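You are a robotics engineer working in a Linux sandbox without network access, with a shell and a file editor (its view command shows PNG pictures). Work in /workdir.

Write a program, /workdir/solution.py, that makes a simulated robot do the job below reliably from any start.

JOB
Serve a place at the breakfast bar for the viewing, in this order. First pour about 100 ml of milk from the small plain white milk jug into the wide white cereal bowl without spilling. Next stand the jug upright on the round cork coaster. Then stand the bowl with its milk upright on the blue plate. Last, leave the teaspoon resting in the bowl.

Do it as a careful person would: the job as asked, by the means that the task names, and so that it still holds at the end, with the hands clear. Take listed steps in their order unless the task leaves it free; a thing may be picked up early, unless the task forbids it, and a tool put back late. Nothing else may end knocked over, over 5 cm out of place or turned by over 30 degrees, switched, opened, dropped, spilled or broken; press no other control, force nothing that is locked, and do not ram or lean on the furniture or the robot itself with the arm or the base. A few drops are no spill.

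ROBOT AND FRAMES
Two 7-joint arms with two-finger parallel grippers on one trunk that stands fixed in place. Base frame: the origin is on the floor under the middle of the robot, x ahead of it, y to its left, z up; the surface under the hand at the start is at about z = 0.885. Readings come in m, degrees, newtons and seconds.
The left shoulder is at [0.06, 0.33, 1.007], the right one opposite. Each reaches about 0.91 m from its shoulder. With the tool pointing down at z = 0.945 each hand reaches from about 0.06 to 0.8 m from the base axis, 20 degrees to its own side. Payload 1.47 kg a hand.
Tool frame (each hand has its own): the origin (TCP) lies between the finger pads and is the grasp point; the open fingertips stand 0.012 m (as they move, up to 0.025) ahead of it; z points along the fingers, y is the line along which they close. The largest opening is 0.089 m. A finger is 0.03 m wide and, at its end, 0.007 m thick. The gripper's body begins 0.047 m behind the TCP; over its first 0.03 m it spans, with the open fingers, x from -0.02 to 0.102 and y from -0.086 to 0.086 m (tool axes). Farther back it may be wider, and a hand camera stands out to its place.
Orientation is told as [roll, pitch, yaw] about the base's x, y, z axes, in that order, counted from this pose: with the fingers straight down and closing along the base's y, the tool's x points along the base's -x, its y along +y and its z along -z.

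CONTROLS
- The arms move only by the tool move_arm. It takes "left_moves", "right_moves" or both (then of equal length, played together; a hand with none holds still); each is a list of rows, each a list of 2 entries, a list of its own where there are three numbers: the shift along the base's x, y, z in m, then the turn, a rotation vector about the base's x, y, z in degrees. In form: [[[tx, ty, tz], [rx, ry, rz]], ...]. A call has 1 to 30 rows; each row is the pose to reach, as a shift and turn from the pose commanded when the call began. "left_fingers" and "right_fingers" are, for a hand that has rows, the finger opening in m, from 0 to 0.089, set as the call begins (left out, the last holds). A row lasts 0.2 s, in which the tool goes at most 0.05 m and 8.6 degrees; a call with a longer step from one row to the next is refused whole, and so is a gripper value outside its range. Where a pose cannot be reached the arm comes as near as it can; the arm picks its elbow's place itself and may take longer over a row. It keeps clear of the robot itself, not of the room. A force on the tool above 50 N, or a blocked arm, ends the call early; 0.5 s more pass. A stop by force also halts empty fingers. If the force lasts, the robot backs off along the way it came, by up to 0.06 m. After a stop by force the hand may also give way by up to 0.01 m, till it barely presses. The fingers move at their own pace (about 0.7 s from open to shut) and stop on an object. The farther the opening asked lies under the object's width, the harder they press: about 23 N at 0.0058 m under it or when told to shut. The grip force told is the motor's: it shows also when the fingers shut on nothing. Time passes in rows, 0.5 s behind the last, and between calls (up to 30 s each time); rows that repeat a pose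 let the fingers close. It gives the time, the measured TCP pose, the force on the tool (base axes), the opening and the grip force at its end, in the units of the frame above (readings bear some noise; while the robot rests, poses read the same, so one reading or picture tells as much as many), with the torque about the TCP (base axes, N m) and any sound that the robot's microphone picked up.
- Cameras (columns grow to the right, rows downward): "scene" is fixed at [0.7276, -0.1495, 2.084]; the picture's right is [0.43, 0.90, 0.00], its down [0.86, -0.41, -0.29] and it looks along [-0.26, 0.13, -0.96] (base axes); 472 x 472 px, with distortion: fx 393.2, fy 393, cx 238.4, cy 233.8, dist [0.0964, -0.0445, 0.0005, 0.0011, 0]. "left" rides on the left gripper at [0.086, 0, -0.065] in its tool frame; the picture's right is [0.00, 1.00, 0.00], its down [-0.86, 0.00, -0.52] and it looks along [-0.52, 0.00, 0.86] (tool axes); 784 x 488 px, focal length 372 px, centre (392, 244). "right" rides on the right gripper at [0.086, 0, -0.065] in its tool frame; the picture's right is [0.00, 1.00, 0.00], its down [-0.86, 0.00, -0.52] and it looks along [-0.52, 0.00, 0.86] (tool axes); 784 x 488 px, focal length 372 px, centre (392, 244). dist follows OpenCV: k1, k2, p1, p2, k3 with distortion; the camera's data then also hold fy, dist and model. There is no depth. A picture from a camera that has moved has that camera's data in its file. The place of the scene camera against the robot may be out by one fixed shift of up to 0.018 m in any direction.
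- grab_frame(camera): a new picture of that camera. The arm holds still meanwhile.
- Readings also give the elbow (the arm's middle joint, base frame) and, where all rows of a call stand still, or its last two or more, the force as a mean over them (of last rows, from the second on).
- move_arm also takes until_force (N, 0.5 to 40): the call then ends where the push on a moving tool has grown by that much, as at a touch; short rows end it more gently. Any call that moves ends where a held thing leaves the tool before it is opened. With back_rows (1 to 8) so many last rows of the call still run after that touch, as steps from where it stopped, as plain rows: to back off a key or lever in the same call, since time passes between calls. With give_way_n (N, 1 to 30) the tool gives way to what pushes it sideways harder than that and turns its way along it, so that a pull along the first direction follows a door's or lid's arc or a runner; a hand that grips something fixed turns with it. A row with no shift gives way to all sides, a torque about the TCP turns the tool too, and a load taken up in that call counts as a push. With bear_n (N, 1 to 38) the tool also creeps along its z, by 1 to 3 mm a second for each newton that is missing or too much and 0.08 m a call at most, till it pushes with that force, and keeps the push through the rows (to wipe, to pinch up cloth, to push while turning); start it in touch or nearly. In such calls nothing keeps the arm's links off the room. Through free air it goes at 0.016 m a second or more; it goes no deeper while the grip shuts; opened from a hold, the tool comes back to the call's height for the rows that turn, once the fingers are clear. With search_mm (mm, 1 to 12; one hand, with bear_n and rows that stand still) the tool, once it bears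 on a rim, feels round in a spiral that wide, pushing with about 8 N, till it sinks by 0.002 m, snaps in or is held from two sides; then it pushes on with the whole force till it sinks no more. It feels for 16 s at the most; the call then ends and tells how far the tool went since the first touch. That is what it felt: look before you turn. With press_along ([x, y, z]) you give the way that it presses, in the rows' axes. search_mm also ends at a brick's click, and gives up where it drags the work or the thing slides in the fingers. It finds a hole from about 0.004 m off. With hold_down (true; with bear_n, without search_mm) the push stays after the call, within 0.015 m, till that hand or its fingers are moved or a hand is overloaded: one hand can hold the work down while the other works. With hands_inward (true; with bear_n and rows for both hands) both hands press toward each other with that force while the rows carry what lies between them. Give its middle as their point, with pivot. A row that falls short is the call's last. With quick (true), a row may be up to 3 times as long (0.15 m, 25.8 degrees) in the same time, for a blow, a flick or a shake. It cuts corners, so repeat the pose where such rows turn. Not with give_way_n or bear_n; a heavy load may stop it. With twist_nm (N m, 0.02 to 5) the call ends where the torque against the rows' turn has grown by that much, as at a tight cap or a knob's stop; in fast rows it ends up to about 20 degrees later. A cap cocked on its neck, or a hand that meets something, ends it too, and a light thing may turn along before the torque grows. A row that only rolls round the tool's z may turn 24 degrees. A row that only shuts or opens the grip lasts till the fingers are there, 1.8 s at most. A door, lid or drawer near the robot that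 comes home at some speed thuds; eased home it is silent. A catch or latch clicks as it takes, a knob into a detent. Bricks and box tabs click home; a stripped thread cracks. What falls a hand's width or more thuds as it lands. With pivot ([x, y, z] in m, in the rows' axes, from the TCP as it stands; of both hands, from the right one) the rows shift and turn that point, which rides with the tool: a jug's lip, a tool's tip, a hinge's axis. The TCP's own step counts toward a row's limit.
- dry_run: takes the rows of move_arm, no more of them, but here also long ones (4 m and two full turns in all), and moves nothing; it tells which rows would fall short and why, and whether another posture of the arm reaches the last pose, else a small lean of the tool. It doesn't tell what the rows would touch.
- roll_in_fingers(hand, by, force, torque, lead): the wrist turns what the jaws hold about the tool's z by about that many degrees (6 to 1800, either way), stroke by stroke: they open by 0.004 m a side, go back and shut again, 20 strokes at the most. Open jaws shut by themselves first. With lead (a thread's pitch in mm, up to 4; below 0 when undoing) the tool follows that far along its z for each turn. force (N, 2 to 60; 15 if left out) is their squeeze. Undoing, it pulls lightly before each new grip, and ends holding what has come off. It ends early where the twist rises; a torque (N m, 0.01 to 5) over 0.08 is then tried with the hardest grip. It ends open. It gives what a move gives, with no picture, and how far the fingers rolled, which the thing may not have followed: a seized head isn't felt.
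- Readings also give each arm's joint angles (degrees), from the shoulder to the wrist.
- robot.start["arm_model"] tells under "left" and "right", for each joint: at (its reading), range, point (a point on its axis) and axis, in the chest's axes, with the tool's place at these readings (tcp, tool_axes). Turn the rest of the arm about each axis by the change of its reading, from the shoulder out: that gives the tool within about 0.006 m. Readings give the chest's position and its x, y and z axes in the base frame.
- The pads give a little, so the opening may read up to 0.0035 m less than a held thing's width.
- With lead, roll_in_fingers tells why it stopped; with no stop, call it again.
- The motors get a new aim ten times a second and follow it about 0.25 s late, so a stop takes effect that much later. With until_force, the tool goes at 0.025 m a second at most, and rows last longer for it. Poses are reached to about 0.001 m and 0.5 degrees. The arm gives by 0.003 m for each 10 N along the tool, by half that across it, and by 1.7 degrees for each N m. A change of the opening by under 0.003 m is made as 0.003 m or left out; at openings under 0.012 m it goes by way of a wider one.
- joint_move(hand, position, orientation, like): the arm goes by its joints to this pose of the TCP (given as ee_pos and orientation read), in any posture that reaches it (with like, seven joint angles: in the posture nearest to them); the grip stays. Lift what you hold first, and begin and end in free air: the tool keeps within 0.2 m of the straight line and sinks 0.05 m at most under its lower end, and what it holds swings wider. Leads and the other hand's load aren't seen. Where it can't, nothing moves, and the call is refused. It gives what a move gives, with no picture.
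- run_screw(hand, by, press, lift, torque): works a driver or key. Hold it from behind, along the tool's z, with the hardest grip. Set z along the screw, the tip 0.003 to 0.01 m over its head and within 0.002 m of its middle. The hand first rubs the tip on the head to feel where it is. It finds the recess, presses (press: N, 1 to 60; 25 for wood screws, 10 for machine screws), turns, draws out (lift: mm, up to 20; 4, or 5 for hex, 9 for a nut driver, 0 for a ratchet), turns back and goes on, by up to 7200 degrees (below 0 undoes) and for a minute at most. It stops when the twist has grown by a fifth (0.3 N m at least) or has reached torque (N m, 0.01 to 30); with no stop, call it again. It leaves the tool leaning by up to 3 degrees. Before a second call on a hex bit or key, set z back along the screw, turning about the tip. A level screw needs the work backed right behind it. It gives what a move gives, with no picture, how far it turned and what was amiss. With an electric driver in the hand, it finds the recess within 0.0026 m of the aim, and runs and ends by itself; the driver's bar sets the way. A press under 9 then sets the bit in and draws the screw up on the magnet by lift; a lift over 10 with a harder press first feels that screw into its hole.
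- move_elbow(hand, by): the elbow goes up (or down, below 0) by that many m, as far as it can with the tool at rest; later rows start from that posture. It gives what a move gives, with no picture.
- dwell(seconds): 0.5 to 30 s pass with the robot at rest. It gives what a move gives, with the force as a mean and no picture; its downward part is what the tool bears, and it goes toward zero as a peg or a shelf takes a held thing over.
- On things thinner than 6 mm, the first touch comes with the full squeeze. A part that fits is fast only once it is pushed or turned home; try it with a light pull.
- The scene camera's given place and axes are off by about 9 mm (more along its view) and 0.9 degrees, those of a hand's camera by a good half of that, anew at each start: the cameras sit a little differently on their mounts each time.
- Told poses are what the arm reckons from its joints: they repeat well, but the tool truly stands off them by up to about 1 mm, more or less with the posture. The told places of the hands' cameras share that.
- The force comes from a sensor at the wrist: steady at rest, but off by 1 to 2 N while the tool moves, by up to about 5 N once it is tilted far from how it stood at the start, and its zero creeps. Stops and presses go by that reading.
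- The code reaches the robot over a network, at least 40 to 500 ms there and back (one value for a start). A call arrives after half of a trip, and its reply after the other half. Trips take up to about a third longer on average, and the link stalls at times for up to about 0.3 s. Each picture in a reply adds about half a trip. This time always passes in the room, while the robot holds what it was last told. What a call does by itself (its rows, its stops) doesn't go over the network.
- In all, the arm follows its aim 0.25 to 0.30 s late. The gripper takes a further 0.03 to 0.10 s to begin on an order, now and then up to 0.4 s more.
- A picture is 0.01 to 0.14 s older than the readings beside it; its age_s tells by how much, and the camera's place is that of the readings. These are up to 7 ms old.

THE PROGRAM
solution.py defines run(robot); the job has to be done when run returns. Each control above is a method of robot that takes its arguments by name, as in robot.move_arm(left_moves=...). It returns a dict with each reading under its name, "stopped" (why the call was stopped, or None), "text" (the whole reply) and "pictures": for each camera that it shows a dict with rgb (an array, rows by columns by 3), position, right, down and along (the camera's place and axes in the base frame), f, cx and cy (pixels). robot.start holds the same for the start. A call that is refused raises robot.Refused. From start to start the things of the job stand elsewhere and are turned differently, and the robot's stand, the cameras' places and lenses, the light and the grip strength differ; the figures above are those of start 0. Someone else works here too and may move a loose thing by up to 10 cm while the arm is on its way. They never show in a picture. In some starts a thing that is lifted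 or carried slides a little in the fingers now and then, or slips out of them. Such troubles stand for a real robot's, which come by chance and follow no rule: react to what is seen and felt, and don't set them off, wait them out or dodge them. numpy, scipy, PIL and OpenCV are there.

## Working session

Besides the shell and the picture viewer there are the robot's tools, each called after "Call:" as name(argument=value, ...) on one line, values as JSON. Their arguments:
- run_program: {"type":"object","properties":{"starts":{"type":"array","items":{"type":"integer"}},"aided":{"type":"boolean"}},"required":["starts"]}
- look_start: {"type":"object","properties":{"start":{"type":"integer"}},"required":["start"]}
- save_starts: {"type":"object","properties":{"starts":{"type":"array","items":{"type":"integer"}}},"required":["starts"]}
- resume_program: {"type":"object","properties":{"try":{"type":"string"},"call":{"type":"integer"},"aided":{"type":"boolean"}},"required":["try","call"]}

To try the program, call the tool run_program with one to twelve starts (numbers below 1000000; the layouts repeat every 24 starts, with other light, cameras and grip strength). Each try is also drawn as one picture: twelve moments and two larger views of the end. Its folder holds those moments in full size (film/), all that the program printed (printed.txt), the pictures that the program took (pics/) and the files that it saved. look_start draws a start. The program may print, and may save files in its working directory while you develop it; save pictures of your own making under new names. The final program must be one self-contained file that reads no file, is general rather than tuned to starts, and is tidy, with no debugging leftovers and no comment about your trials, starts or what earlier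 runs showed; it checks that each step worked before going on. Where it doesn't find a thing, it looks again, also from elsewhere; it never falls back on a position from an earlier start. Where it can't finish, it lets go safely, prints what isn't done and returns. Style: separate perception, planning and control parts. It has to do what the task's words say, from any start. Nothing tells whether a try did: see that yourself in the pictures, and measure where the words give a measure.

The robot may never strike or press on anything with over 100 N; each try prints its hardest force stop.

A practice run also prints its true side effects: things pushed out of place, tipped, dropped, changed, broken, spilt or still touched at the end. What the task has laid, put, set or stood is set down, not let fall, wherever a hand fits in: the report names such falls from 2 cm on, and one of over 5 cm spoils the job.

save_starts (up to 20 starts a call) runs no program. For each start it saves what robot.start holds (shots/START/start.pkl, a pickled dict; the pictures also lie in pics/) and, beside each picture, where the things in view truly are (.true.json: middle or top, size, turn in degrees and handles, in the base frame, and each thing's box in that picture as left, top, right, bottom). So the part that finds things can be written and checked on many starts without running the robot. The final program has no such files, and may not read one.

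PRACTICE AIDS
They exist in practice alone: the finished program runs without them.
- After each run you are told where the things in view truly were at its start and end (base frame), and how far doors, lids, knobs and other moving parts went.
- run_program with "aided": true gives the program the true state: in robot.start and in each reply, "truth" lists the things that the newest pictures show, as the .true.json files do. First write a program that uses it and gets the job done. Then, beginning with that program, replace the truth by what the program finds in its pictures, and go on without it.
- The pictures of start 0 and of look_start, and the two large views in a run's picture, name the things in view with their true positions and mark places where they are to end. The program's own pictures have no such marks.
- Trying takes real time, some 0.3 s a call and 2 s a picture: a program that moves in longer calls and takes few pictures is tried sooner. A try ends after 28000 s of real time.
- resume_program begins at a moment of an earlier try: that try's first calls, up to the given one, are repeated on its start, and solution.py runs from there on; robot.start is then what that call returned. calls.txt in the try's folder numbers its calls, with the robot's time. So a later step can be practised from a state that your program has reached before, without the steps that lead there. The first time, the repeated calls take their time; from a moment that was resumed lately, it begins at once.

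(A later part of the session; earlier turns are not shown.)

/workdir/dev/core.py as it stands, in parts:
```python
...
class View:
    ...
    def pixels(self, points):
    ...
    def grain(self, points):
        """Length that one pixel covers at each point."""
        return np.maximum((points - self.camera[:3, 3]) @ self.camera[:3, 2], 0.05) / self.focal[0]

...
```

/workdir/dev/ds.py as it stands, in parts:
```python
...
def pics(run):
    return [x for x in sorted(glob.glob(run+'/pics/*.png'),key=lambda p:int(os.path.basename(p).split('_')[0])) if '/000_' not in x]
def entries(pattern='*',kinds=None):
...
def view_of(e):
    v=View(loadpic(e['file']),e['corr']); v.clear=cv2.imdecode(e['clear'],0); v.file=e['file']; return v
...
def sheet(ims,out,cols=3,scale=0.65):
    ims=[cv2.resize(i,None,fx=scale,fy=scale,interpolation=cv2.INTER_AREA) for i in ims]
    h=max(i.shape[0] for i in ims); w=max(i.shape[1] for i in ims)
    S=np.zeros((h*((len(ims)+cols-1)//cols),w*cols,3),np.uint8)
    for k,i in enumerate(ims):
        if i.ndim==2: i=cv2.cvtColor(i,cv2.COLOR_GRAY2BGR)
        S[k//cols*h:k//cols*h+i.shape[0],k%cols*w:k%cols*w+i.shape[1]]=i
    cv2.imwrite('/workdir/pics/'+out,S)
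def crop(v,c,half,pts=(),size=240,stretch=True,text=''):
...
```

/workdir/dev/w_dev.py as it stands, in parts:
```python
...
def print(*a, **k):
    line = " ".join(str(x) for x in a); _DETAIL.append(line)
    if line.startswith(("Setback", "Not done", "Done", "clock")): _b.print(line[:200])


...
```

Call:
run_program(starts=[56,57,58,59,52,54], aided=true)

```text
start 56: the program ran to its end; ended at 242 s after 142 calls; force stops 0; side effects: none; picture: runs/011_start56/film.png
truly, at the start (base frame, m): milk jug middle [0.746, 0.066, 0.935], turned 141.0 degrees; cereal bowl middle [0.469, -0.216, 0.919], turned -123.0 degrees; coaster middle [0.745, -0.103, 0.888], turned -25.0 degrees; side plate middle [0.35, 0.065, 0.903], turned -90.0 degrees; teaspoon middle [0.225, 0.471, 0.892], turned 104.0 degrees; washing-up liquid pump middle [0.588, 0.83, 1.043], slid to -0.0 (shut 0.0, open 0.013); tap lever middle [0.64, 0.645, 0.966], turned to 0.0 degrees (shut 0.0, open 50.0); washing-up liquid bottle middle [0.575, 0.83, 0.946], turned -90.0 degrees; teacup middle [0.595, 0.51, 0.92], turned 110.0 degrees; round place mat middle [0.35, 0.755, 0.887], turned -90.0 degrees; plug middle [0.678, 0.81, 0.901], turned 90.0 degrees; teapot lid middle [0.71, 0.403, 0.992], turned -90.0 degrees; tea bag middle [0.731, 0.545, 0.894]; teapot middle [0.71, 0.405, 0.936], turned -90.0 degrees; tea tray middle [0.66, 0.405, 0.893], turned -90.0 degrees; dinner plate middle [0.35, 0.065, 0.899], turned -90.0 degrees
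truly, at the end (base frame, m): milk jug middle [0.734, -0.086, 0.941], turned 120.0 degrees; cereal bowl middle [0.348, 0.067, 0.932], turned -78.0 degrees; coaster middle [0.745, -0.103, 0.888], turned -25.0 degrees; side plate middle [0.35, 0.065, 0.903], turned -90.0 degrees; teaspoon middle [0.372, 0.044, 0.946], turned 133.0 degrees
truly, parts that move: washing-up liquid pump slides from 0 (shut) to 13 (open) mm: -0 at the start, -0 to -0 on the way, -0 at the end; tap lever turns from 0 (shut) to 50 (open) degrees: 0 at the start, 0 to 0 on the way, 0 at the end
Done, with about 116 ml of milk in the bowl
ml0/0.05 w-24 ml0/0.07 w51 ml50/0.77 w54 ml116/0.81 coaster@15:miss0.00 streak0.48
clock 241.7 calls 142 pics 31 cpu 31

start 57: the program ran to its end; ended at 509 s after 319 calls; force stops 0; side effects: none; picture: runs/011_start57/film.png
truly, at the start (base frame, m): milk jug middle [0.742, 0.047, 0.935], turned -180.0 degrees; cereal bowl middle [0.364, -0.442, 0.919], turned -31.0 degrees; coaster middle [0.857, -0.149, 0.888], turned -82.0 degrees; side plate middle [0.35, -0.035, 0.903], turned -90.0 degrees; teaspoon middle [0.387, 0.292, 0.892], turned 158.0 degrees; dinner plate middle [0.35, -0.035, 0.899], turned -90.0 degrees; round place mat middle [0.35, -0.035, 0.886], turned -90.0 degrees; teacup middle [0.595, 0.2, 0.92], turned -110.0 degrees
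truly, at the end (base frame, m): milk jug middle [0.837, -0.152, 0.941], turned -179.0 degrees; cereal bowl middle [0.35, -0.033, 0.932], turned 29.0 degrees; coaster middle [0.857, -0.149, 0.888], turned -82.0 degrees; side plate middle [0.35, -0.035, 0.903], turned -90.0 degrees; teaspoon middle [0.373, -0.056, 0.946], turned 134.0 degrees
truly, parts that move: tap lever turns from 0 (shut) to 50 (open) degrees: 0 at the start, 0 to 0 on the way, 0 at the end
Done, with about 99 ml of milk in the bowl
slide@10:12 ml0/0.03 slide@16:12 ml0/0.03 slide@22:8 ml0/0.03 ml0/0.06 w5 slide@29:8 ml0/0.05 ml0/0.03 w43 slide@36:6 ml0/0.05 ml0/0.07 w16 ml21/0.77 w43 ml99/0.80 coaster@46:miss0.00 streak0.39
clock 508.5 calls 319 pics 62 cpu 86

start 58: the program ran to its end; ended at 471 s after 241 calls; force stops 0; side effects: milk jug tipped; spilled 116 ml or g; something was spilt; picture: runs/011_start58/film.png
truly, at the start (base frame, m): milk jug middle [0.848, -0.151, 0.935], turned -66.0 degrees; cereal bowl middle [0.336, -0.338, 0.919], turned 130.0 degrees; coaster middle [0.791, 0.001, 0.888], turned -92.0 degrees; side plate middle [0.4, 0.065, 0.903], turned -90.0 degrees; teaspoon middle [0.427, 0.317, 0.892], turned -107.0 degrees; dinner plate middle [0.4, 0.065, 0.899], turned -90.0 degrees; round place mat middle [0.4, 0.065, 0.886], turned -90.0 degrees
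truly, at the end (base frame, m): milk jug middle [0.727, -0.021, 0.941], turned 156.0 degrees; cereal bowl middle [0.337, -0.336, 0.919], turned 130.0 degrees; coaster middle [0.791, 0.001, 0.888], turned -92.0 degrees; side plate middle [0.4, 0.065, 0.903], turned -90.0 degrees; teaspoon middle [0.427, 0.317, 0.892], turned -107.0 degrees
Setback: stopped in row 5 (right hand): the held thing left the tool; the commanded pose is now the measured one
Setback: stopped in row 9 (right hand): the held thing left the tool; the commanded pose is now the measured one
Setback: the jug isn't where it should be
Setback: can't find the jug
Setback: the jug isn't where it should be
Setback: can't find the jug
Not done: pour the milk into the bowl
Not done: stand the jug on the coaster
Not done: stand the bowl on the plate
Not done: leave the spoon in the bowl
ml0/0.06 w-14 slide@16:5 ml0/0.04 slide@27:4 ml0/0.05 jug@34:miss0.38 jug@35:miss0.28 jug@51:miss0.39 jug@52:miss0.23
clock 471.0 calls 241 pics 67 cpu 101

start 59: the program ran to its end; ended at 268 s after 168 calls; force stops 0; side effects: none; picture: runs/011_start59/film.png
truly, at the start (base frame, m): milk jug middle [0.819, -0.227, 0.935], turned 11.0 degrees; cereal bowl middle [0.304, -0.471, 0.919], turned -113.0 degrees; coaster middle [0.657, -0.291, 0.888], turned -115.0 degrees; side plate middle [0.35, -0.135, 0.903], turned -90.0 degrees; teaspoon middle [0.307, 0.294, 0.892], turned 108.0 degrees; dinner plate middle [0.35, -0.135, 0.899], turned -90.0 degrees; round place mat middle [0.35, -0.135, 0.886], turned -90.0 degrees; teacup middle [0.595, 0.1, 0.92], turned -110.0 degrees
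truly, at the end (base frame, m): milk jug middle [0.637, -0.294, 0.941], turned -166.0 degrees; cereal bowl middle [0.35, -0.132, 0.932], turned -62.0 degrees; coaster middle [0.657, -0.291, 0.888], turned -115.0 degrees; side plate middle [0.35, -0.135, 0.903], turned -90.0 degrees; teaspoon middle [0.366, -0.159, 0.945], turned 118.0 degrees
truly, parts that move: tap lever turns from 0 (shut) to 50 (open) degrees: 0 at the start, 0 to 0 on the way, 0 at the end
Done, with about 101 ml of milk in the bowl
ml0/0.08 w13 ml0/0.10 w6 ml25/0.74 w81 ml101/0.79 coaster@20:miss0.00 streak0.35
clock 267.6 calls 168 pics 36 cpu 43

start 52: the program ran to its end; ended at 369 s after 180 calls; force stops 0; side effects: milk jug tipped; spilled 145 ml or g; something was spilt; picture: runs/011_start52/film.png
truly, at the start (base frame, m): milk jug middle [0.934, -0.22, 0.935], turned 41.0 degrees; cereal bowl middle [0.327, -0.018, 0.919], turned -178.0 degrees; coaster middle [0.636, -0.266, 0.888], turned -64.0 degrees; side plate middle [0.647, 0.152, 0.903], turned -135.0 degrees; teaspoon middle [0.74, 0.46, 0.892], turned -170.0 degrees
truly, at the end (base frame, m): milk jug middle [0.533, -0.037, 0.914], turned 175.0 degrees; cereal bowl middle [0.327, -0.018, 0.919], turned -178.0 degrees; coaster middle [0.636, -0.266, 0.888], turned -64.0 degrees; side plate middle [0.647, 0.152, 0.903], turned -135.0 degrees; teaspoon middle [0.74, 0.46, 0.892], turned -170.0 degrees
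Setback: stopped in row 4 (left hand): the held thing left the tool; the commanded pose is now the measured one
Setback: the jug isn't where it should be
Setback: can't find the jug
Setback: the jug isn't where it should be
Setback: can't find the jug
Setback: the jug isn't where it should be
Not done: pour the milk into the bowl
Not done: stand the jug on the coaster
Not done: stand the bowl on the plate
Not done: leave the spoon in the bowl
slide@15:6 ml0/0.04 jug@21:miss0.20 jug@22:miss0.25 jug@38:miss0.18 jug@39:miss0.26 jug@55:miss0.18 jug@56:miss0.25
clock 368.5 calls 180 pics 56 cpu 84

start 54: the program ran to its end; ended at 358 s after 171 calls; force stops 0; side effects: none; picture: runs/011_start54/film.png
truly, at the start (base frame, m): milk jug middle [0.911, 0.14, 0.935], turned 41.0 degrees; cereal bowl middle [0.404, -0.247, 0.919], turned -65.0 degrees; coaster middle [0.882, -0.043, 0.888], turned -86.0 degrees; side plate middle [0.5, 0.115, 0.903], turned -90.0 degrees; teaspoon middle [0.528, 0.582, 0.892], turned -20.0 degrees
truly, at the end (base frame, m): milk jug middle [0.867, -0.057, 0.941], turned -134.0 degrees; cereal bowl middle [0.503, 0.112, 0.932], turned -50.0 degrees; coaster middle [0.882, -0.043, 0.888], turned -86.0 degrees; side plate middle [0.5, 0.115, 0.903], turned -90.0 degrees; teaspoon middle [0.536, 0.113, 0.946], turned 179.0 degrees
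truly, parts that move: tap lever turns from 0 (shut) to 50 (open) degrees: 0 at the start, 0 to 0 on the way, 0 at the end
Setback: the left arm can't reach [0.55 0.09 1.04]
Done, with about 107 ml of milk in the bowl
ml0/0.04 w-12 ml0/0.04 w40 ml32/0.70 w54 ml107/0.73 coaster@20:miss-0.00 streak0.68
clock 357.8 calls 171 pics 36 cpu 39
```

```bash
cd /workdir/runs; grep -v "^   \[.*\] pic[1-4] " 011_start58/detail.txt | cut -c1-170 | head -75; echo ======; grep -v "^   \[.*\] pic[1-4] " 011_start52/detail.txt | cut -c1-170 | head -42
```

```text
   map 67 529
[10] t=22 PLAN jug right pitch 33 skew -150 stop (0.7100,-0.1800,0.885) h90
   [13] pic5 jug:  (0.8398,-0.1343,0.885) h114 s0.80 d1 err [-1.1  0.7  0.1] -0
   [15] pic6 jug:  (0.8405,-0.1343,0.886) h113 s0.82 d1 err [-0.4  0.7  0.6] -1
   [18] pic7 jug:  (0.8410,-0.1343,0.886) h113 s0.82 d1 err [0.1 0.7 0.6] -1
   [20] pic8 jug:  (0.8404,-0.1346,0.886) h113 s0.79 d1 err [-0.5  0.5  1. ] -1
   [22] shut gap 0.0615 force 27.7 F [0.0, 0.7, 0.2] z 0.9852
   pic9 slide 0.6 tilt 0 z 0.910 (0, [0.909, 1.009])
   WEIGHT up jug 3.82 gap 0.0615
   carry foot height 0.025
   [31] release jug dz 1.1 gap 0.0615
   WEIGHT down jug 3.97
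[35] t=71 PLAN jug right pitch 43 skew -15 goal (0.3067,-0.3868,0.983) h60
   [39] pic10 jug:  (0.7104,-0.1806,0.885) h90 s0.76 d1 err [-0.3 -0.1  0. ] -1
   [41] pic11 jug:  (0.7110,-0.1800,0.885) h92 s0.85 d1 err [0.3 0.5 0.3] 1
   [44] pic12 jug:  (0.7106,-0.1805,0.886) h92 s0.94 d1 err [-0.1 -0.   0.7] 1
   [46] pic13 jug:  (0.7109,-0.1801,0.886) h90 s0.65 d1 err [0.2 0.4 0.9] -1
   [48] shut gap 0.0628 force 28.1 F [-0.7, -0.4, 0.4] z 0.9751
   pic14 slide 0.2 tilt 0 z 0.911 (0, [0.909, 1.01])
   WEIGHT up jug 4.59 gap 0.0628
   carry foot height 0.093
   pic15 slide -1.4 tilt 20 z 0.986 (20, [0.972, 1.106])
   [58] pic15 bowl:  (0.3356,-0.3373,0.885) h0 s0.81 d1 err [-0.4  0.7  0.3] 0
   pic15 MILK None [0.0115 0.06  ]
   [64] TIP to rest 150 weighed -14
   pic16 slide 4.5 tilt 20 z 0.987 (11, [0.968, 1.091])
   [65] pic16 bowl:  (0.3366,-0.3356,0.885) h0 s0.83 d2 err [-0.4  0.4  0.3] 0
   pic16 MILK None [0.0115 0.0401]
[67] t=124 PLAN jug right pitch 43 skew -13 stop (0.6500,0.1200,0.885) h45
   carry foot height 0.093
   [74] release jug dz 4.1 gap 0.0607
   WEIGHT down jug 4.15
[78] t=150 PLAN jug right pitch 43 skew 0 goal (0.2970,-0.3752,0.983) h45
   [82] pic17 jug:  (0.6624,0.1284,0.885) h44 s0.90 d15 err [-0.4 -0.5  0.3] 1
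   [84] pic18 jug:  (0.6621,0.1283,0.885) h44 s0.84 d0 err [-0.7 -0.6  0.5] 1
   [87] pic19 jug:  (0.6621,0.1285,0.886) h43 s0.92 d0 err [-0.7 -0.4  1. ] -0
   [89] pic20 jug:  (0.6623,0.1298,0.886) h42 s0.67 d1 err [-0.5  0.9  1.1] -1
   [91] shut gap 0.0625 force 27.7 F [-0.3, -1.2, 0.3] z 0.9753
   pic21 slide 1.7 tilt 0 z 0.911 (0, [0.91, 1.01])
   WEIGHT up jug 4.38 gap 0.0625
   carry foot height 0.121
   STOPPED stopped in row 5 (right hand): the held thing left the tool; the commanded pose is now the measured one
Setback: stopped in row 5 (right hand): the held thing left the tool; the commanded pose is now the measured one
[99] t=183 PLAN jug right pitch 43 skew 0 goal (0.2970,-0.3752,0.983) h45
   [102] pic22 jug:  (0.6647,0.1281,0.885) h35 s0.72 d3 err [-0.6 -0.2  0.1] -10
   [104] pic23 jug:  (0.6647,0.1282,0.885) h44 s0.78 d0 err [-0.7 -0.2  0.3] -1
   [107] pic24 jug:  (0.6647,0.1278,0.886) h43 s0.91 d0 err [-0.6 -0.5  0.8] -2
   [109] pic25 jug:  (0.6662,0.1278,0.886) h47 s0.60 d1 err [ 0.8 -0.6  0.9] 2
   [111] shut gap 0.0620 force 27.9 F [0.5, 0.1, 2.6] z 0.9757
   pic26 slide -2.7 tilt 0 z 0.910 (0, [0.909, 1.009])
   WEIGHT up jug 3.95 gap 0.062
   carry foot height 0.121
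   pic27 slide 3.9 tilt 20 z 0.987 (9, [0.973, 1.09])
   [122] pic27 bowl:  (0.3375,-0.3360,0.886) h0 s0.80 d1 err [ 0.5 -0.   0.8] 0
   pic27 MILK None [0.0115 0.0489]
[124] t=225 PLAN jug right pitch 43 skew -4 stop (0.6500,0.0000,0.885) h30
   carry foot height 0.094
   [130] release jug dz 2.0 gap 0.062
   WEIGHT down jug 3.46
[134] t=248 PLAN jug right pitch 43 skew 0 goal (0.2979,-0.3756,0.984) h45
   [138] pic28 jug:  (0.6634,0.0082,0.885) h30 s0.90 d16 err [-0.9 -0.3  0.3] 1
[138] t=253 PLAN jug right pitch 43 skew 0 goal (0.2979,-0.3756,0.984) h45
   [142] pic29 jug:  (0.6630,0.0083,0.886) h30 s0.88 d0 err [-1.3 -0.2  0.6] 1
   [144] pic30 jug:  (0.6632,0.0084,0.886) h29 s0.85 d0 err [-1.1 -0.1  1. ] 0
   [147] pic31 jug:  (0.6632,0.0086,0.887) h28 s0.94 d0 err [-1.1  0.2  1.6] -1
   [149] pic32 jug:  (0.6641,0.0084,0.887) h30 s0.64 d1 err [-0.2 -0.   1.9] 1
   [151] shut gap 0.0625 force 28.0 F [-0.4, 0.0, 0.4] z 0.9762
   pic33 slide -1.4 tilt 0 z 0.911 (0, [0.909, 1.009])
   WEIGHT up jug 3.95 gap 0.0625
   carry foot height 0.094
   STOPPED stopped in row 9 (right hand): the held thing left the tool; the commanded pose is now the measured one
Setback: stopped in row 9 (right hand): the held thing left the tool; the commanded pose is now the measured one
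[161] t=289 PLAN jug right pitch 43 skew -15 goal (0.3095,-0.3845,0.984) h60
   [164] pic34 jug: MISS (0.6993,-0.0113,0.885) h17 s0.38 d128 err [-43.7  16.8  18. ] 41
   [167] pic35 jug: MISS (0.6820,-0.0554,0.885) h-128 s0.28 d84 err [-60.9 -27.3  18. ] -104
======
   map 33 794
[10] t=20 PLAN jug right pitch 33 skew 165 stop (0.5900,-0.1200,0.885) h-45
   [13] pic5 jug:  (0.9193,-0.2313,0.885) h-138 s0.78 d3 err [-1.5  0.2  0.2] 1
   [15] pic6 jug:  (0.9200,-0.2317,0.886) h-138 s0.80 d1 err [-0.8 -0.2  0.6] 1
   [18] pic7 jug:  (0.9203,-0.2318,0.886) h-138 s0.81 d0 err [-0.5 -0.3  0.8] 1
   [20] pic8 jug:  (0.9210,-0.2314,0.886) h-138 s0.72 d1 err [0.2 0.1 1.2] 1
   [22] shut gap 0.0629 force 28.3 F [-0.2, 0.4, 0.3] z 0.9735
   pic9 slide 2.6 tilt 0 z 0.912 (1, [0.906, 1.009])
   WEIGHT up jug 3.92 gap 0.0615
   carry foot height 0.031
   [33] release jug dz 8.2 gap 0.0609
   WEIGHT down jug 3.89
[37] t=78 PLAN jug left pitch 43 skew 0 goal (0.2755,0.0109,0.983) h-30
   [42] pic10 jug:  (0.5917,-0.1188,0.885) h-48 s0.88 d2 err [1.  1.2 0.3] 0
   [44] pic11 jug:  (0.5917,-0.1193,0.885) h-48 s0.89 d0 err [1.  0.7 0.3] -0
   [47] pic12 jug:  (0.5912,-0.1188,0.886) h-49 s0.94 d1 err [0.5 1.2 0.8] -1
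   [49] pic13 jug:  (0.5917,-0.1192,0.886) h-49 s0.82 d1 err [1.  0.8 1.1] -1
   [51] shut gap 0.0623 force 28.0 F [-0.6, -2.4, 2.6] z 0.9760
   pic14 slide -1.7 tilt 0 z 0.910 (0, [0.909, 1.009])
   WEIGHT up jug 4.13 gap 0.0623
   carry foot height 0.113
   pic15 slide 5.7 tilt 20 z 0.986 (7, [0.968, 1.084])
   [61] pic15 bowl:  (0.3274,-0.0174,0.886) h0 s0.88 d3 err [0.4 0.6 0.6] 0
   pic15 MILK None [0.0115 0.0434]
[63] t=121 PLAN jug left pitch 42 skew 0 stop (0.5300,-0.1200,0.885) h-45
   carry foot height 0.113
   [70] release jug dz 4.5 gap 0.0615
   WEIGHT down jug 3.92
[74] t=143 PLAN jug left pitch 43 skew 0 goal (0.2789,0.0106,0.984) h-30
   [78] pic16 jug:  (0.5413,-0.1287,0.885) h-38 s0.89 d14 err [0.7 1.3 0.3] 1
   [80] pic17 jug:  (0.5413,-0.1297,0.885) h-38 s0.91 d1 err [0.7 0.4 0.3] 1
   [83] pic18 jug:  (0.5409,-0.1288,0.886) h-39 s0.93 d1 err [0.3 1.2 0.7] -0
   [85] pic19 jug:  (0.5410,-0.1291,0.886) h-40 s0.78 d0 err [0.4 0.9 1. ] -1
   [87] shut gap 0.0629 force 28.4 F [-0.4, -1.8, -0.2] z 0.9748
   pic20 slide -1.0 tilt 0 z 0.911 (0, [0.91, 1.01])
   WEIGHT up jug 3.86 gap 0.0629
   carry foot height 0.113
   STOPPED stopped in row 4 (left hand): the held thing left the tool; the commanded pose is now the measured one
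Setback: stopped in row 4 (left hand): the held thing left the tool; the commanded pose is now the measured one
[95] t=177 PLAN jug left pitch 43 skew 0 goal (0.2789,0.0106,0.984) h-30
   [98] pic21 jug: MISS (0.4573,-0.0557,0.885) h-39 s0.20 d111 err [-93.1 -17.2  32. ] -34
   [101] pic22 jug: MISS (0.3771,-0.0527,0.885) h-102 s0.25 d181 err [-173.3  -14.2   32. ] -97
```

View /workdir/runs/011_start58/film.png

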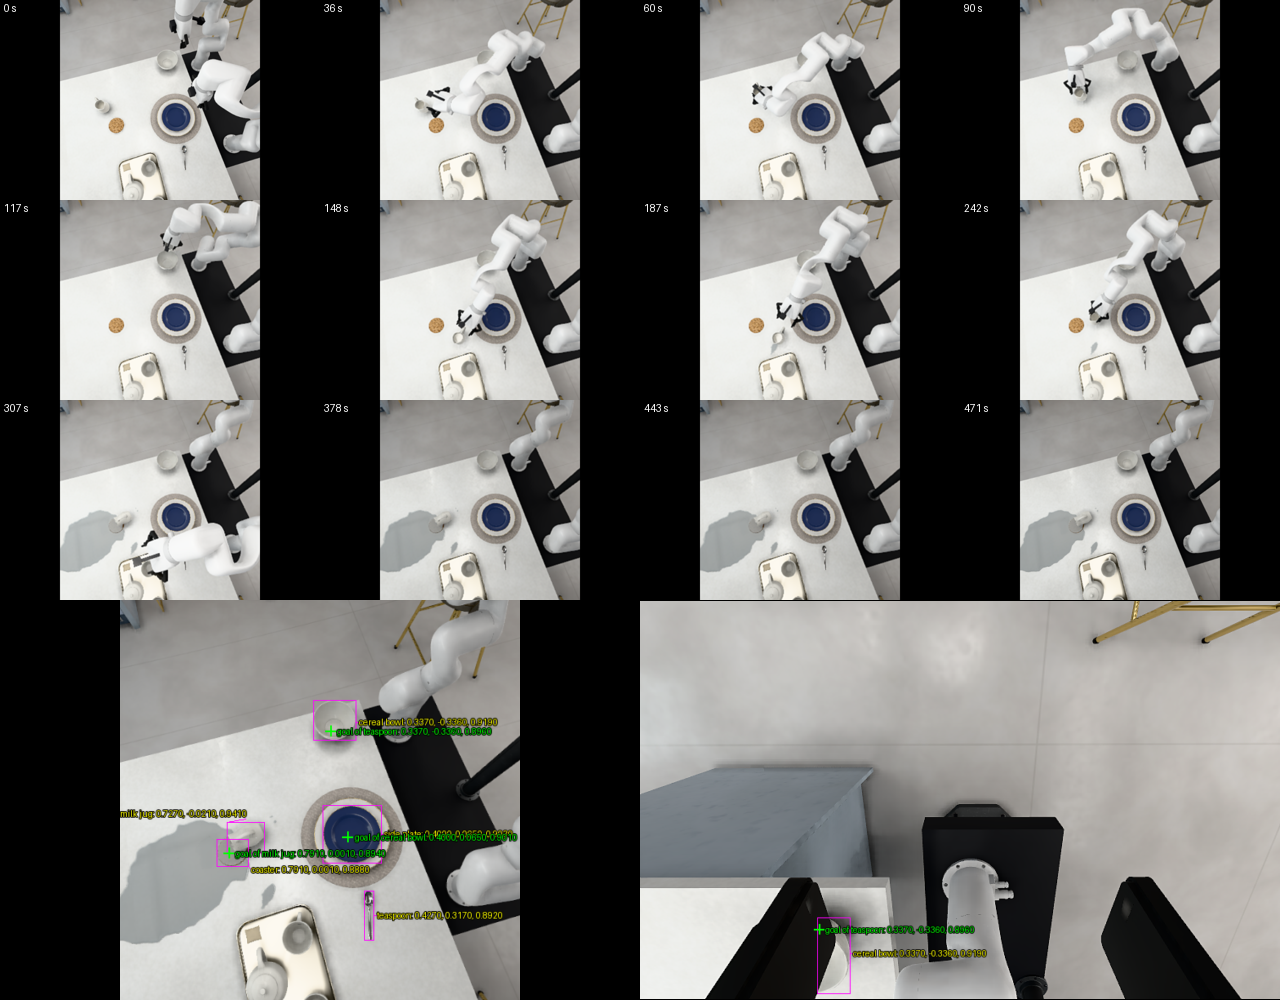

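```bash
cd /workdir/dev; cat model9.py | head -40; cat t_grips.py; grep -v "pic[0-9]* jug:\|pic[1-4] " ../runs/011_start57/detail.txt | cut -c1-150 | head -70; ls ../runs/011_start57/ ../runs/011_start57/film; sed -n 20,40p ../runs/011_start57/calls.txt | cut -c1-200
```

```text
MODEL9={'arm_model': {'left': {'at': [-54.54, -14.1, 28.38, 97.16, 6.7, 95.29, 153.76], 'range': [[-175.0, 175.0], [-116.0, 118.0], [-175.0, 175.0], [-3.0, 181.0], [-175.0, 175.0], [-95.0, 178.0], [-175.0, 175.0]], 'point': [[0.06, 0.33, 0.0], [0.06, 0.33, 0.0], [0.0186, 0.2719, 0.2842], [0.0649, 0.2939, 0.2954], [0.3684, 0.4336, 0.4035], [0.3684, 0.4336, 0.4035], [0.4365, 0.4671, 0.3065]], 'axis': [[0.0, 0.0, -1.0], [-0.8145, 0.5802, 0.0], [0.1414, 0.1985, -0.9699], [-0.4491, 0.886, 0.1158], [-0.893, -0.4406, -0.0918], [-0.4425, 0.8968, -0.0003], [0.0002, 0.0005, 1.0]], 'slides': [False, False, False, False, False, False, False], 'tcp': [0.4365, 0.4671, 0.1567], 'tool_axes': [[-1.0, -0.0003, 0.0002], [-0.0003, 1.0, -0.0005], [-0.0002, -0.0005, -1.0]]}, 'right': {'at': [-72.64, -30.35, 34.85, 95.27, 17.78, 109.66, 144.26], 'range': [[-175.0, 175.0], [-116.0, 118.0], [-175.0, 175.0], [-3.0, 181.0], [-175.0, 175.0], [-95.0, 178.0], [-175.0, 175.0]], 'point': [[0.06, -0.33, 0.0], [0.06, -0.33, 0.0], [0.0158, -0.1887, 0.2528], [0.0556, -0.2152, 0.2746], [0.3121, -0.3692, 0.4584], [0.3121, -0.3692, 0.4584], [0.3737, -0.4132, 0.3612]], 'axis': [[0.0, 0.0, 1.0], [0.9545, 0.2983, 0.0], [-0.1507, 0.4823, 0.863], [0.6362, 0.7155, -0.2887], [0.7673, -0.5476, 0.3337], [0.5812, 0.8138, -0.0009], [-0.0029, 0.0009, -1.0]], 'slides': [False, False, False, False, False, False, False], 'tcp': [0.3733, -0.4131, 0.2114], 'tool_axes': [[-1.0, -0.0037, 0.0029], [-0.0037, 1.0, 0.0009], [-0.0029, 0.0009, -1.0]]}}, 'chest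 axes': [[1.0, -0.0002, 0.0], [0.0002, 1.0, 0.0], [0.0, 0.0, 1.0]], 'chest position': [-0.0, -0.0, 1.007]}
exec(open('p0_head.py').read())
al=np.linspace(0,6,25); hx=np.interp(al,range(7),JUG_HANDLE[:,0]); hz=np.interp(al,range(7),JUG_HANDLE[:,1])
H=np.array([(x,y,z-dz) for x,z in zip(hx,hz) for y,dz in((-.006,.003),(0,0),(.006,.003))]+[(-0.071,y,z) for y in(-.006,.006) for z in (.05,.06)])
S=np.array([(0.041,0,0.1),(0.039,.006,.1),(0.039,-.006,.1),(0.034,.013,.1),(0.034,-.013,.1),(0.036,0,.092)])
boxes={'pad':((-.015,.015),(.031,.055),(-.3,.022)),'knuck':((-.013,.013),(.015,.07),(-.3,-.033)),'palm':((-.024,.024),(0,.055),(-.3,-.047)),'body':((-.038,.038),(0,.055),(-.3,-.065))}
def clear(P,G):
    L=moved(inv(G),P); L[:,1]=abs(L[:,1]); out=[]
    for n,b in boxes.items():
        b=np.array(b); d=np.maximum(b[:,0]-L,L-b[:,1])
        if b[1,0]==0: d[:,1]=L[:,1]-b[1,1]
        out.append((np.where(d.max(1)>0,np.linalg.norm(np.maximum(d,0),axis=1),d.max(1)).min(),n))
    return min(out)
for pitch in (42,32,20):
  for back,h in ((-.006,.092),(-.006,.097),(-.006,.102),(-.002,.102),(-.010,.097)):
    o=f'p{pitch} {back} {h}: '
    for off in (0,15,30,45,55,125,135,150,180):
        G=turn('z',off)@shift(back,0,h)@aimed(0,pitch); a=clear(H,G); b=clear(S,G)
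        o+=f' |{off}: {a[0]*1000:.0f}{a[1][:3]} {b[0]*1000:.0f}'
    print(o)
   map 140 416
[10] t=18 PLAN jug right pitch 43 skew 15 goal (0.3490,-0.3887,0.983) h-75
   [22] shut gap 0.0623 force 28.0 F [0.9, -0.1, 2.2] z 0.9760
   pic9 slide -1.9 tilt 0 z 0.911 (0, [0.91, 1.01])
   WEIGHT up jug 3.74 gap 0.0623
   carry foot height 0.149
   pic10 slide 11.7 tilt 20 z 0.987 (20, [0.972, 1.106])
   [34] pic10 bowl:  (0.3625,-0.4417,0.885) h0 s0.87 d2 err [-1.5  0.3  0.1] 0
   pic10 MILK None [0.0115 0.0285]
[36] t=63 PLAN jug right pitch 43 skew 16 stop (0.6300,0.0000,0.885) h15
   carry foot height 0.093
   [41] release jug dz -10.5 gap 0.0623
   WEIGHT down jug 4.20
[45] t=82 PLAN jug right pitch 43 skew 15 goal (0.3480,-0.3876,0.983) h-75
   [58] shut gap 0.0623 force 27.8 F [0.7, 1.0, 5.0] z 0.9762
   pic15 slide -1.6 tilt 0 z 0.910 (0, [0.908, 1.009])
   WEIGHT up jug 3.89 gap 0.0623
   carry foot height 0.093
   pic16 slide 12.3 tilt 20 z 0.988 (20, [0.972, 1.106])
   [68] pic16 bowl:  (0.3622,-0.4420,0.885) h0 s0.87 d0 err [-1.8  0.   0.3] 0
   pic16 MILK None [0.0115 0.0346]
[70] t=116 PLAN jug right pitch 43 skew 16 stop (0.6300,0.0000,0.885) h15
   carry foot height 0.093
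   [75] release jug dz -10.5 gap 0.0621
   WEIGHT down jug 3.93
[79] t=136 PLAN jug right pitch 43 skew 15 goal (0.3477,-0.3879,0.983) h-75
   [92] shut gap 0.0623 force 27.8 F [0.1, 1.7, 2.6] z 0.9760
   pic21 slide -2.1 tilt 0 z 0.911 (0, [0.909, 1.009])
   WEIGHT up jug 3.97 gap 0.0623
   carry foot height 0.093
   pic22 slide 7.9 tilt 20 z 0.986 (20, [0.972, 1.105])
   [102] pic22 bowl:  (0.3618,-0.4417,0.886) h0 s0.85 d1 err [-2.2  0.3  0.6] 0
   pic22 MILK None [0.0115 0.0344]
[104] t=169 PLAN jug right pitch 43 skew 16 stop (0.6300,0.0000,0.885) h15
   carry foot height 0.094
   [109] release jug dz -6.6 gap 0.0623
   WEIGHT down jug 4.13
[113] t=190 PLAN jug right pitch 43 skew 15 goal (0.3473,-0.3876,0.984) h-75
   [126] shut gap 0.0623 force 28.3 F [-1.6, 0.6, 4.3] z 0.9758
   pic27 slide -1.8 tilt 0 z 0.910 (0, [0.909, 1.009])
   WEIGHT up jug 4.06 gap 0.0623
   carry foot height 0.094
   pic28 slide -1.0 tilt 20 z 0.987 (20, [0.972, 1.105])
   [136] pic28 bowl:  (0.3621,-0.4418,0.886) h0 s0.85 d0 err [-1.9  0.2  0.7] 0
   pic28 MILK None [0.0115 0.0586]
   [142] TIP to rest 150 weighed 5
   pic29 slide 7.7 tilt 20 z 0.987 (20, [0.971, 1.105])
   [143] pic29 bowl:  (0.3620,-0.4416,0.886) h0 s0.86 d0 err [-2.   0.4  0.8] 0
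   pic29 MILK None [0.0115 0.0491]
[145] t=234 PLAN jug right pitch 43 skew 17 stop (0.6300,0.0000,0.885) h15
   carry foot height 0.094
   [150] release jug dz -6.2 gap 0.0623
   WEIGHT down jug 3.77
[154] t=255 PLAN jug right pitch 43 skew 15 goal (0.3475,-0.3875,0.984) h-75
   [167] shut gap 0.0623 force 28.0 F [0.4, 2.2, 5.0] z 0.9757
   pic34 slide -1.9 tilt 0 z 0.911 (0, [0.909, 1.01])
   WEIGHT up jug 3.83 gap 0.0623
   carry foot height 0.094
   pic35 slide -1.4 tilt 20 z 0.988 (19, [0.973, 1.106])
   [177] pic35 bowl:  (0.3620,-0.4419,0.886) h0 s0.84 d0 err [-2.   0.1  0.7] 0
   pic35 MILK None [0.0115 0.0316]
   [183] TIP to rest 145 weighed 43
   pic36 slide 6.4 tilt 20 z 0.987 (20, [0.972, 1.105])
   [184] pic36 bowl:  (0.3621,-0.4415,0.886) h0 s0.85 d0 err [-1.9  0.5  0.8] 0
   pic36 MILK None [0.0115 0.0533]
[186] t=299 PLAN jug right pitch 43 skew 17 stop (0.6300,0.0000,0.885) h15
   carry foot height 0.094
   [191] release jug dz -5.2 gap 0.0623
   WEIGHT down jug 4.32
[195] t=321 PLAN jug right pitch 43 skew 15 goal (0.3476,-0.3874,0.984) h-75
../runs/011_start57/:
calls.txt
detail.txt
film
film.png
log.pkl
pics
printed.txt
solution.py

../runs/011_start57/film:
00_0s.png
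01_36s.png
02_58s.png
03_82s.png
04_110s.png
05_143s.png
06_174s.png
07_217s.png
08_272s.png
09_339s.png
10_420s.png
11_509s.png
20 40.3 s grab_frame
21 42.0 s dwell
22 44.0 s move_arm
23 45.6 s move_arm
24 45.6 s grab_frame
25 47.1 s dwell
26 47.3 s dry_run
27 49.1 s move_arm
28 49.1 s dry_run
29 53.1 s move_arm
30 57.0 s move_arm
31 58.5 s move_arm
32 58.5 s dry_run
33 60.3 s move_arm
34 60.4 s grab_frame
35 61.0 s dry_run
36 62.6 s move_arm
37 65.5 s dry_run
38 70.9 s move_arm
39 72.5 s move_arm
40 73.6 s dwell
```

```bash
cd /workdir/dev; cat > /tmp/t2.py <<'E'
import sys; sys.path.insert(0,'/workdir/dev')
from ds import *
ims=[]
for run,ns in (('011_start58',(5,9,16,27,35)),('011_start52',(22,)),('011_start57',(10,28,29))):
    P=pics('/workdir/runs/'+run)
    for n in ns:
        im=cv2.imread(P[n-1]); cv2.putText(im,f'{run} {n}',(5,20),0,.7,(0,0,255),2); ims.append(im)
sheet(ims,'a.png',3,0.8)
E
python3 /tmp/t2.py; ls /workdir/pics | head -50; cat ex4.py | head -60
```

```text
a.png
b.png
m0.png
m1.png
r.png
r2.png
scenes0.png
scenes1.png
def run(robot):
    robot.start.update(MODEL9) if 'arm_model' not in robot.start else None
    x=X(robot); H='right'
    x.up(robot.dwell(seconds=0.5))
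    x.ch={h:Chain(MODEL9,h) for h in('left','right')}
    b=np.array([0.364,-0.442,0.885]); c=np.array([0.857,-0.149,0.891]); pl=np.array([0.35,-0.035,0.90])
    G=T_([-0.006,0,0.092],pitchR(0,42))
    x.jm('left',T_([0.3,0.4,1.25],pitchR(20,80)),[-10,-20,0,90,0,100,0])
    lip=np.array([0.036,0,0.1]); az=-60
    def P(t):
        lp=b*[1,1,0]+Rz(az)@[-0.02,0,0]+[0,0,0.953+np.interp(t,[0,30,55,90],[0.125,0.09,0.045,0.04])]
        return T_(lp,Rz(az)@Ry(t))@T_(-lip)@G
    x.go(H,P(25)); x.pic(H); x.go(H,P(0))
    x.go(H,T_([0.55,-0.25,1.1],pitchR(-10,42)))
    C=T_(c,Rz(13))
    x.go(H,T_([-0.1,0,0.08])@C@G); x.pic(H)
    x.go(H,T_([0,0,0.015])@C@G); print(x.weigh(H))
    r=x.go(H,T_([0,0,-0.01])@C@G,v=0.01,until_force=3); print(r['text']); print(x.weigh(H))
    x.grip(H,0.089); x.go(H,x.pose(H)@T_([0,0,-0.08])); x.pic(H); print(x.T['milk jug'])
    x.go(H,T_([0.55,-0.3,1.15],pitchR(-10,70)))
    beta=0; lean=20
    B=T_([0,0,0],Rz(beta))@T_([0.0705,0,0.063],Ry(lean)@pitchR(-90,90))
    x.jm(H,T_(b+[0,0,0.1])@B); x.pic(H); x.grip(H,0.04)
    x.go(H,T_(b)@B@T_([0,0,-0.05])); x.go(H,T_(b)@B); x.pic(H); print('empty',x.weigh(H))
    print(x.grip(H,0.0),x.weigh(H)); x.pic(H); print(x.T['cereal bowl'])
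    x.go(H,T_(b+[0,0,0.04])@B); print('held',x.weigh(H)); x.pic(H); print(x.T['cereal bowl'])
    x.go(H,T_(b+[0,0,0.07])@B)
    x.go(H,T_(pl+[0,0,0.055],Rz(60))@B); x.pic(H); print(x.T['cereal bowl'],x.weigh(H))
    r=x.go(H,T_(pl+[0,0,-0.02],Rz(60))@B,v=0.02,until_force=3); print(r['text']); print(x.weigh(H)); x.pic(H); print(x.T['cereal bowl'])
    x.grip(H,0.03); x.go(H,x.pose(H)@T_([0,0,-0.06])); x.pic(H); print(x.T['cereal bowl'])
    x.go(H,T_([0,0,0.1])@x.pose(H))
    x.jm(H,T_([0.08,-0.68,1.25],pitchR(-90,80)),[-90,-20,0,90,0,100,0])
    H='left'
    S=T_([0.387,0.292,0.885],Rz(158)); GS=T_([-0.02,0,0.0265],pitchR(180,90))
    x.jm(H,T_([0,0,0.1])@S@GS); x.pic(H); x.grip(H,0.035)
    x.go(H,T_([0,0,0.01])@S@GS); x.pic(H)
    r=x.go(H,T_([0,0,-0.01])@S@GS,v=0.01,until_force=2); print(r['text'])
    x.go(H,T_([0,0,0.003])@x.pose(H)); print(x.weigh(H),x.last['left_ee_pos'])
    GS=inv(S)@x.pose(H)
    print(x.grip(H,0.0),x.weigh(H)); x.pic(H)
    x.go(H,T_([0,0,0.15])@S@GS); x.pic(H); print(x.T['teaspoon'],x.weigh(H))
    bb=np.array(x.T['cereal bowl']['centre'])-[0,0,0.034]
    E=T_(bb,Rz(130))@T_([-0.004,0,0.012],Ry(28))@T_([-0.045,0,0])
    x.go(H,T_([0,0,0.1])@E@GS); x.pic(H)
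    x.go(H,T_([0,0,0.015])@E@GS); x.pic(H)
    r=x.go(H,T_([0,0,-0.01])@E@GS,v=0.01,until_force=1.5); print(r['text'],(T_([0,0,0])@E@GS)[:3,3]); x.pic(H); print(x.T['teaspoon'])
    x.grip(H,0.03); x.go(H,x.pose(H)@T_([0,0,-0.08])); x.pic(H); print(x.T['teaspoon'],x.T['cereal bowl'])
```

View /workdir/pics/a.png

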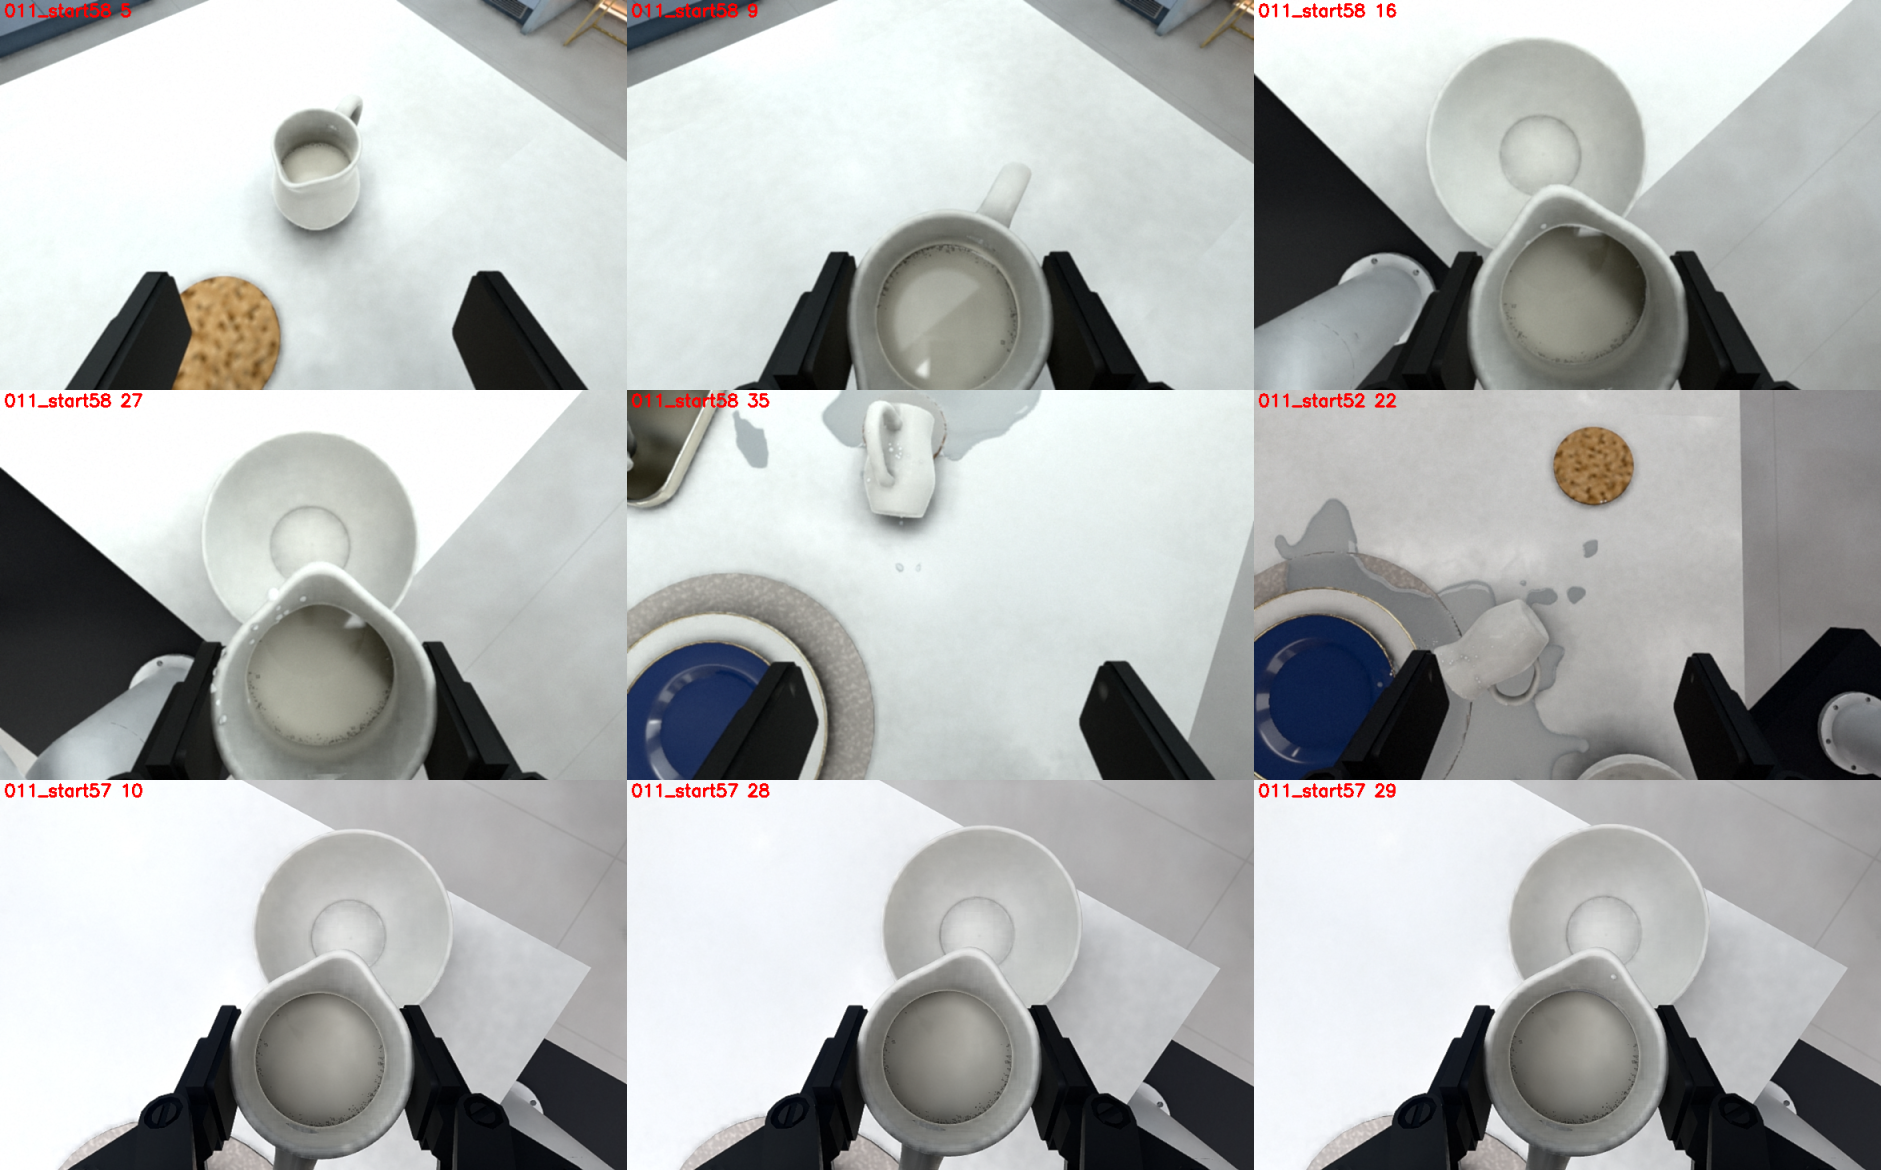

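```bash
cd /workdir/dev; cat > /tmp/t3.py <<'E'
import sys; sys.path.insert(0,'/workdir/dev')
from ds import *
ims=[]
for run in ('011_start58','011_start52'):
  for e in entries(run,['jug']):
    t=e['truth'].get('milk jug')
    if t and t['tilt']>45:
        v=view_of(e); c=np.array(t['centre']); p=v.pixels(c)
        if 60<p[0]<720 and 60<p[1]<420 and e['n']<45 and (run[-1]=='8' or e['n']<32):
            ims.append((v.grain(c),crop(v,c,0.07,size=460,text=f"{run} {e['n']} g{v.grain(c)*1000:.2f}")))
ims.sort(key=lambda a:a[0]); sheet([i for _,i in ims[:8]],'a.png',4,1.0)
print(t)
E
python3 /tmp/t3.py
```

```text
{'name': 'milk jug', 'centre': [0.533, -0.037, 0.914], 'size': [0.115, 0.075, 0.1], 'yaw': 175.0, 'tilt': 94, 'foot_top_z': [0.853, 0.975], 'handles': [[0.486, -0.019, 0.892]]}
```

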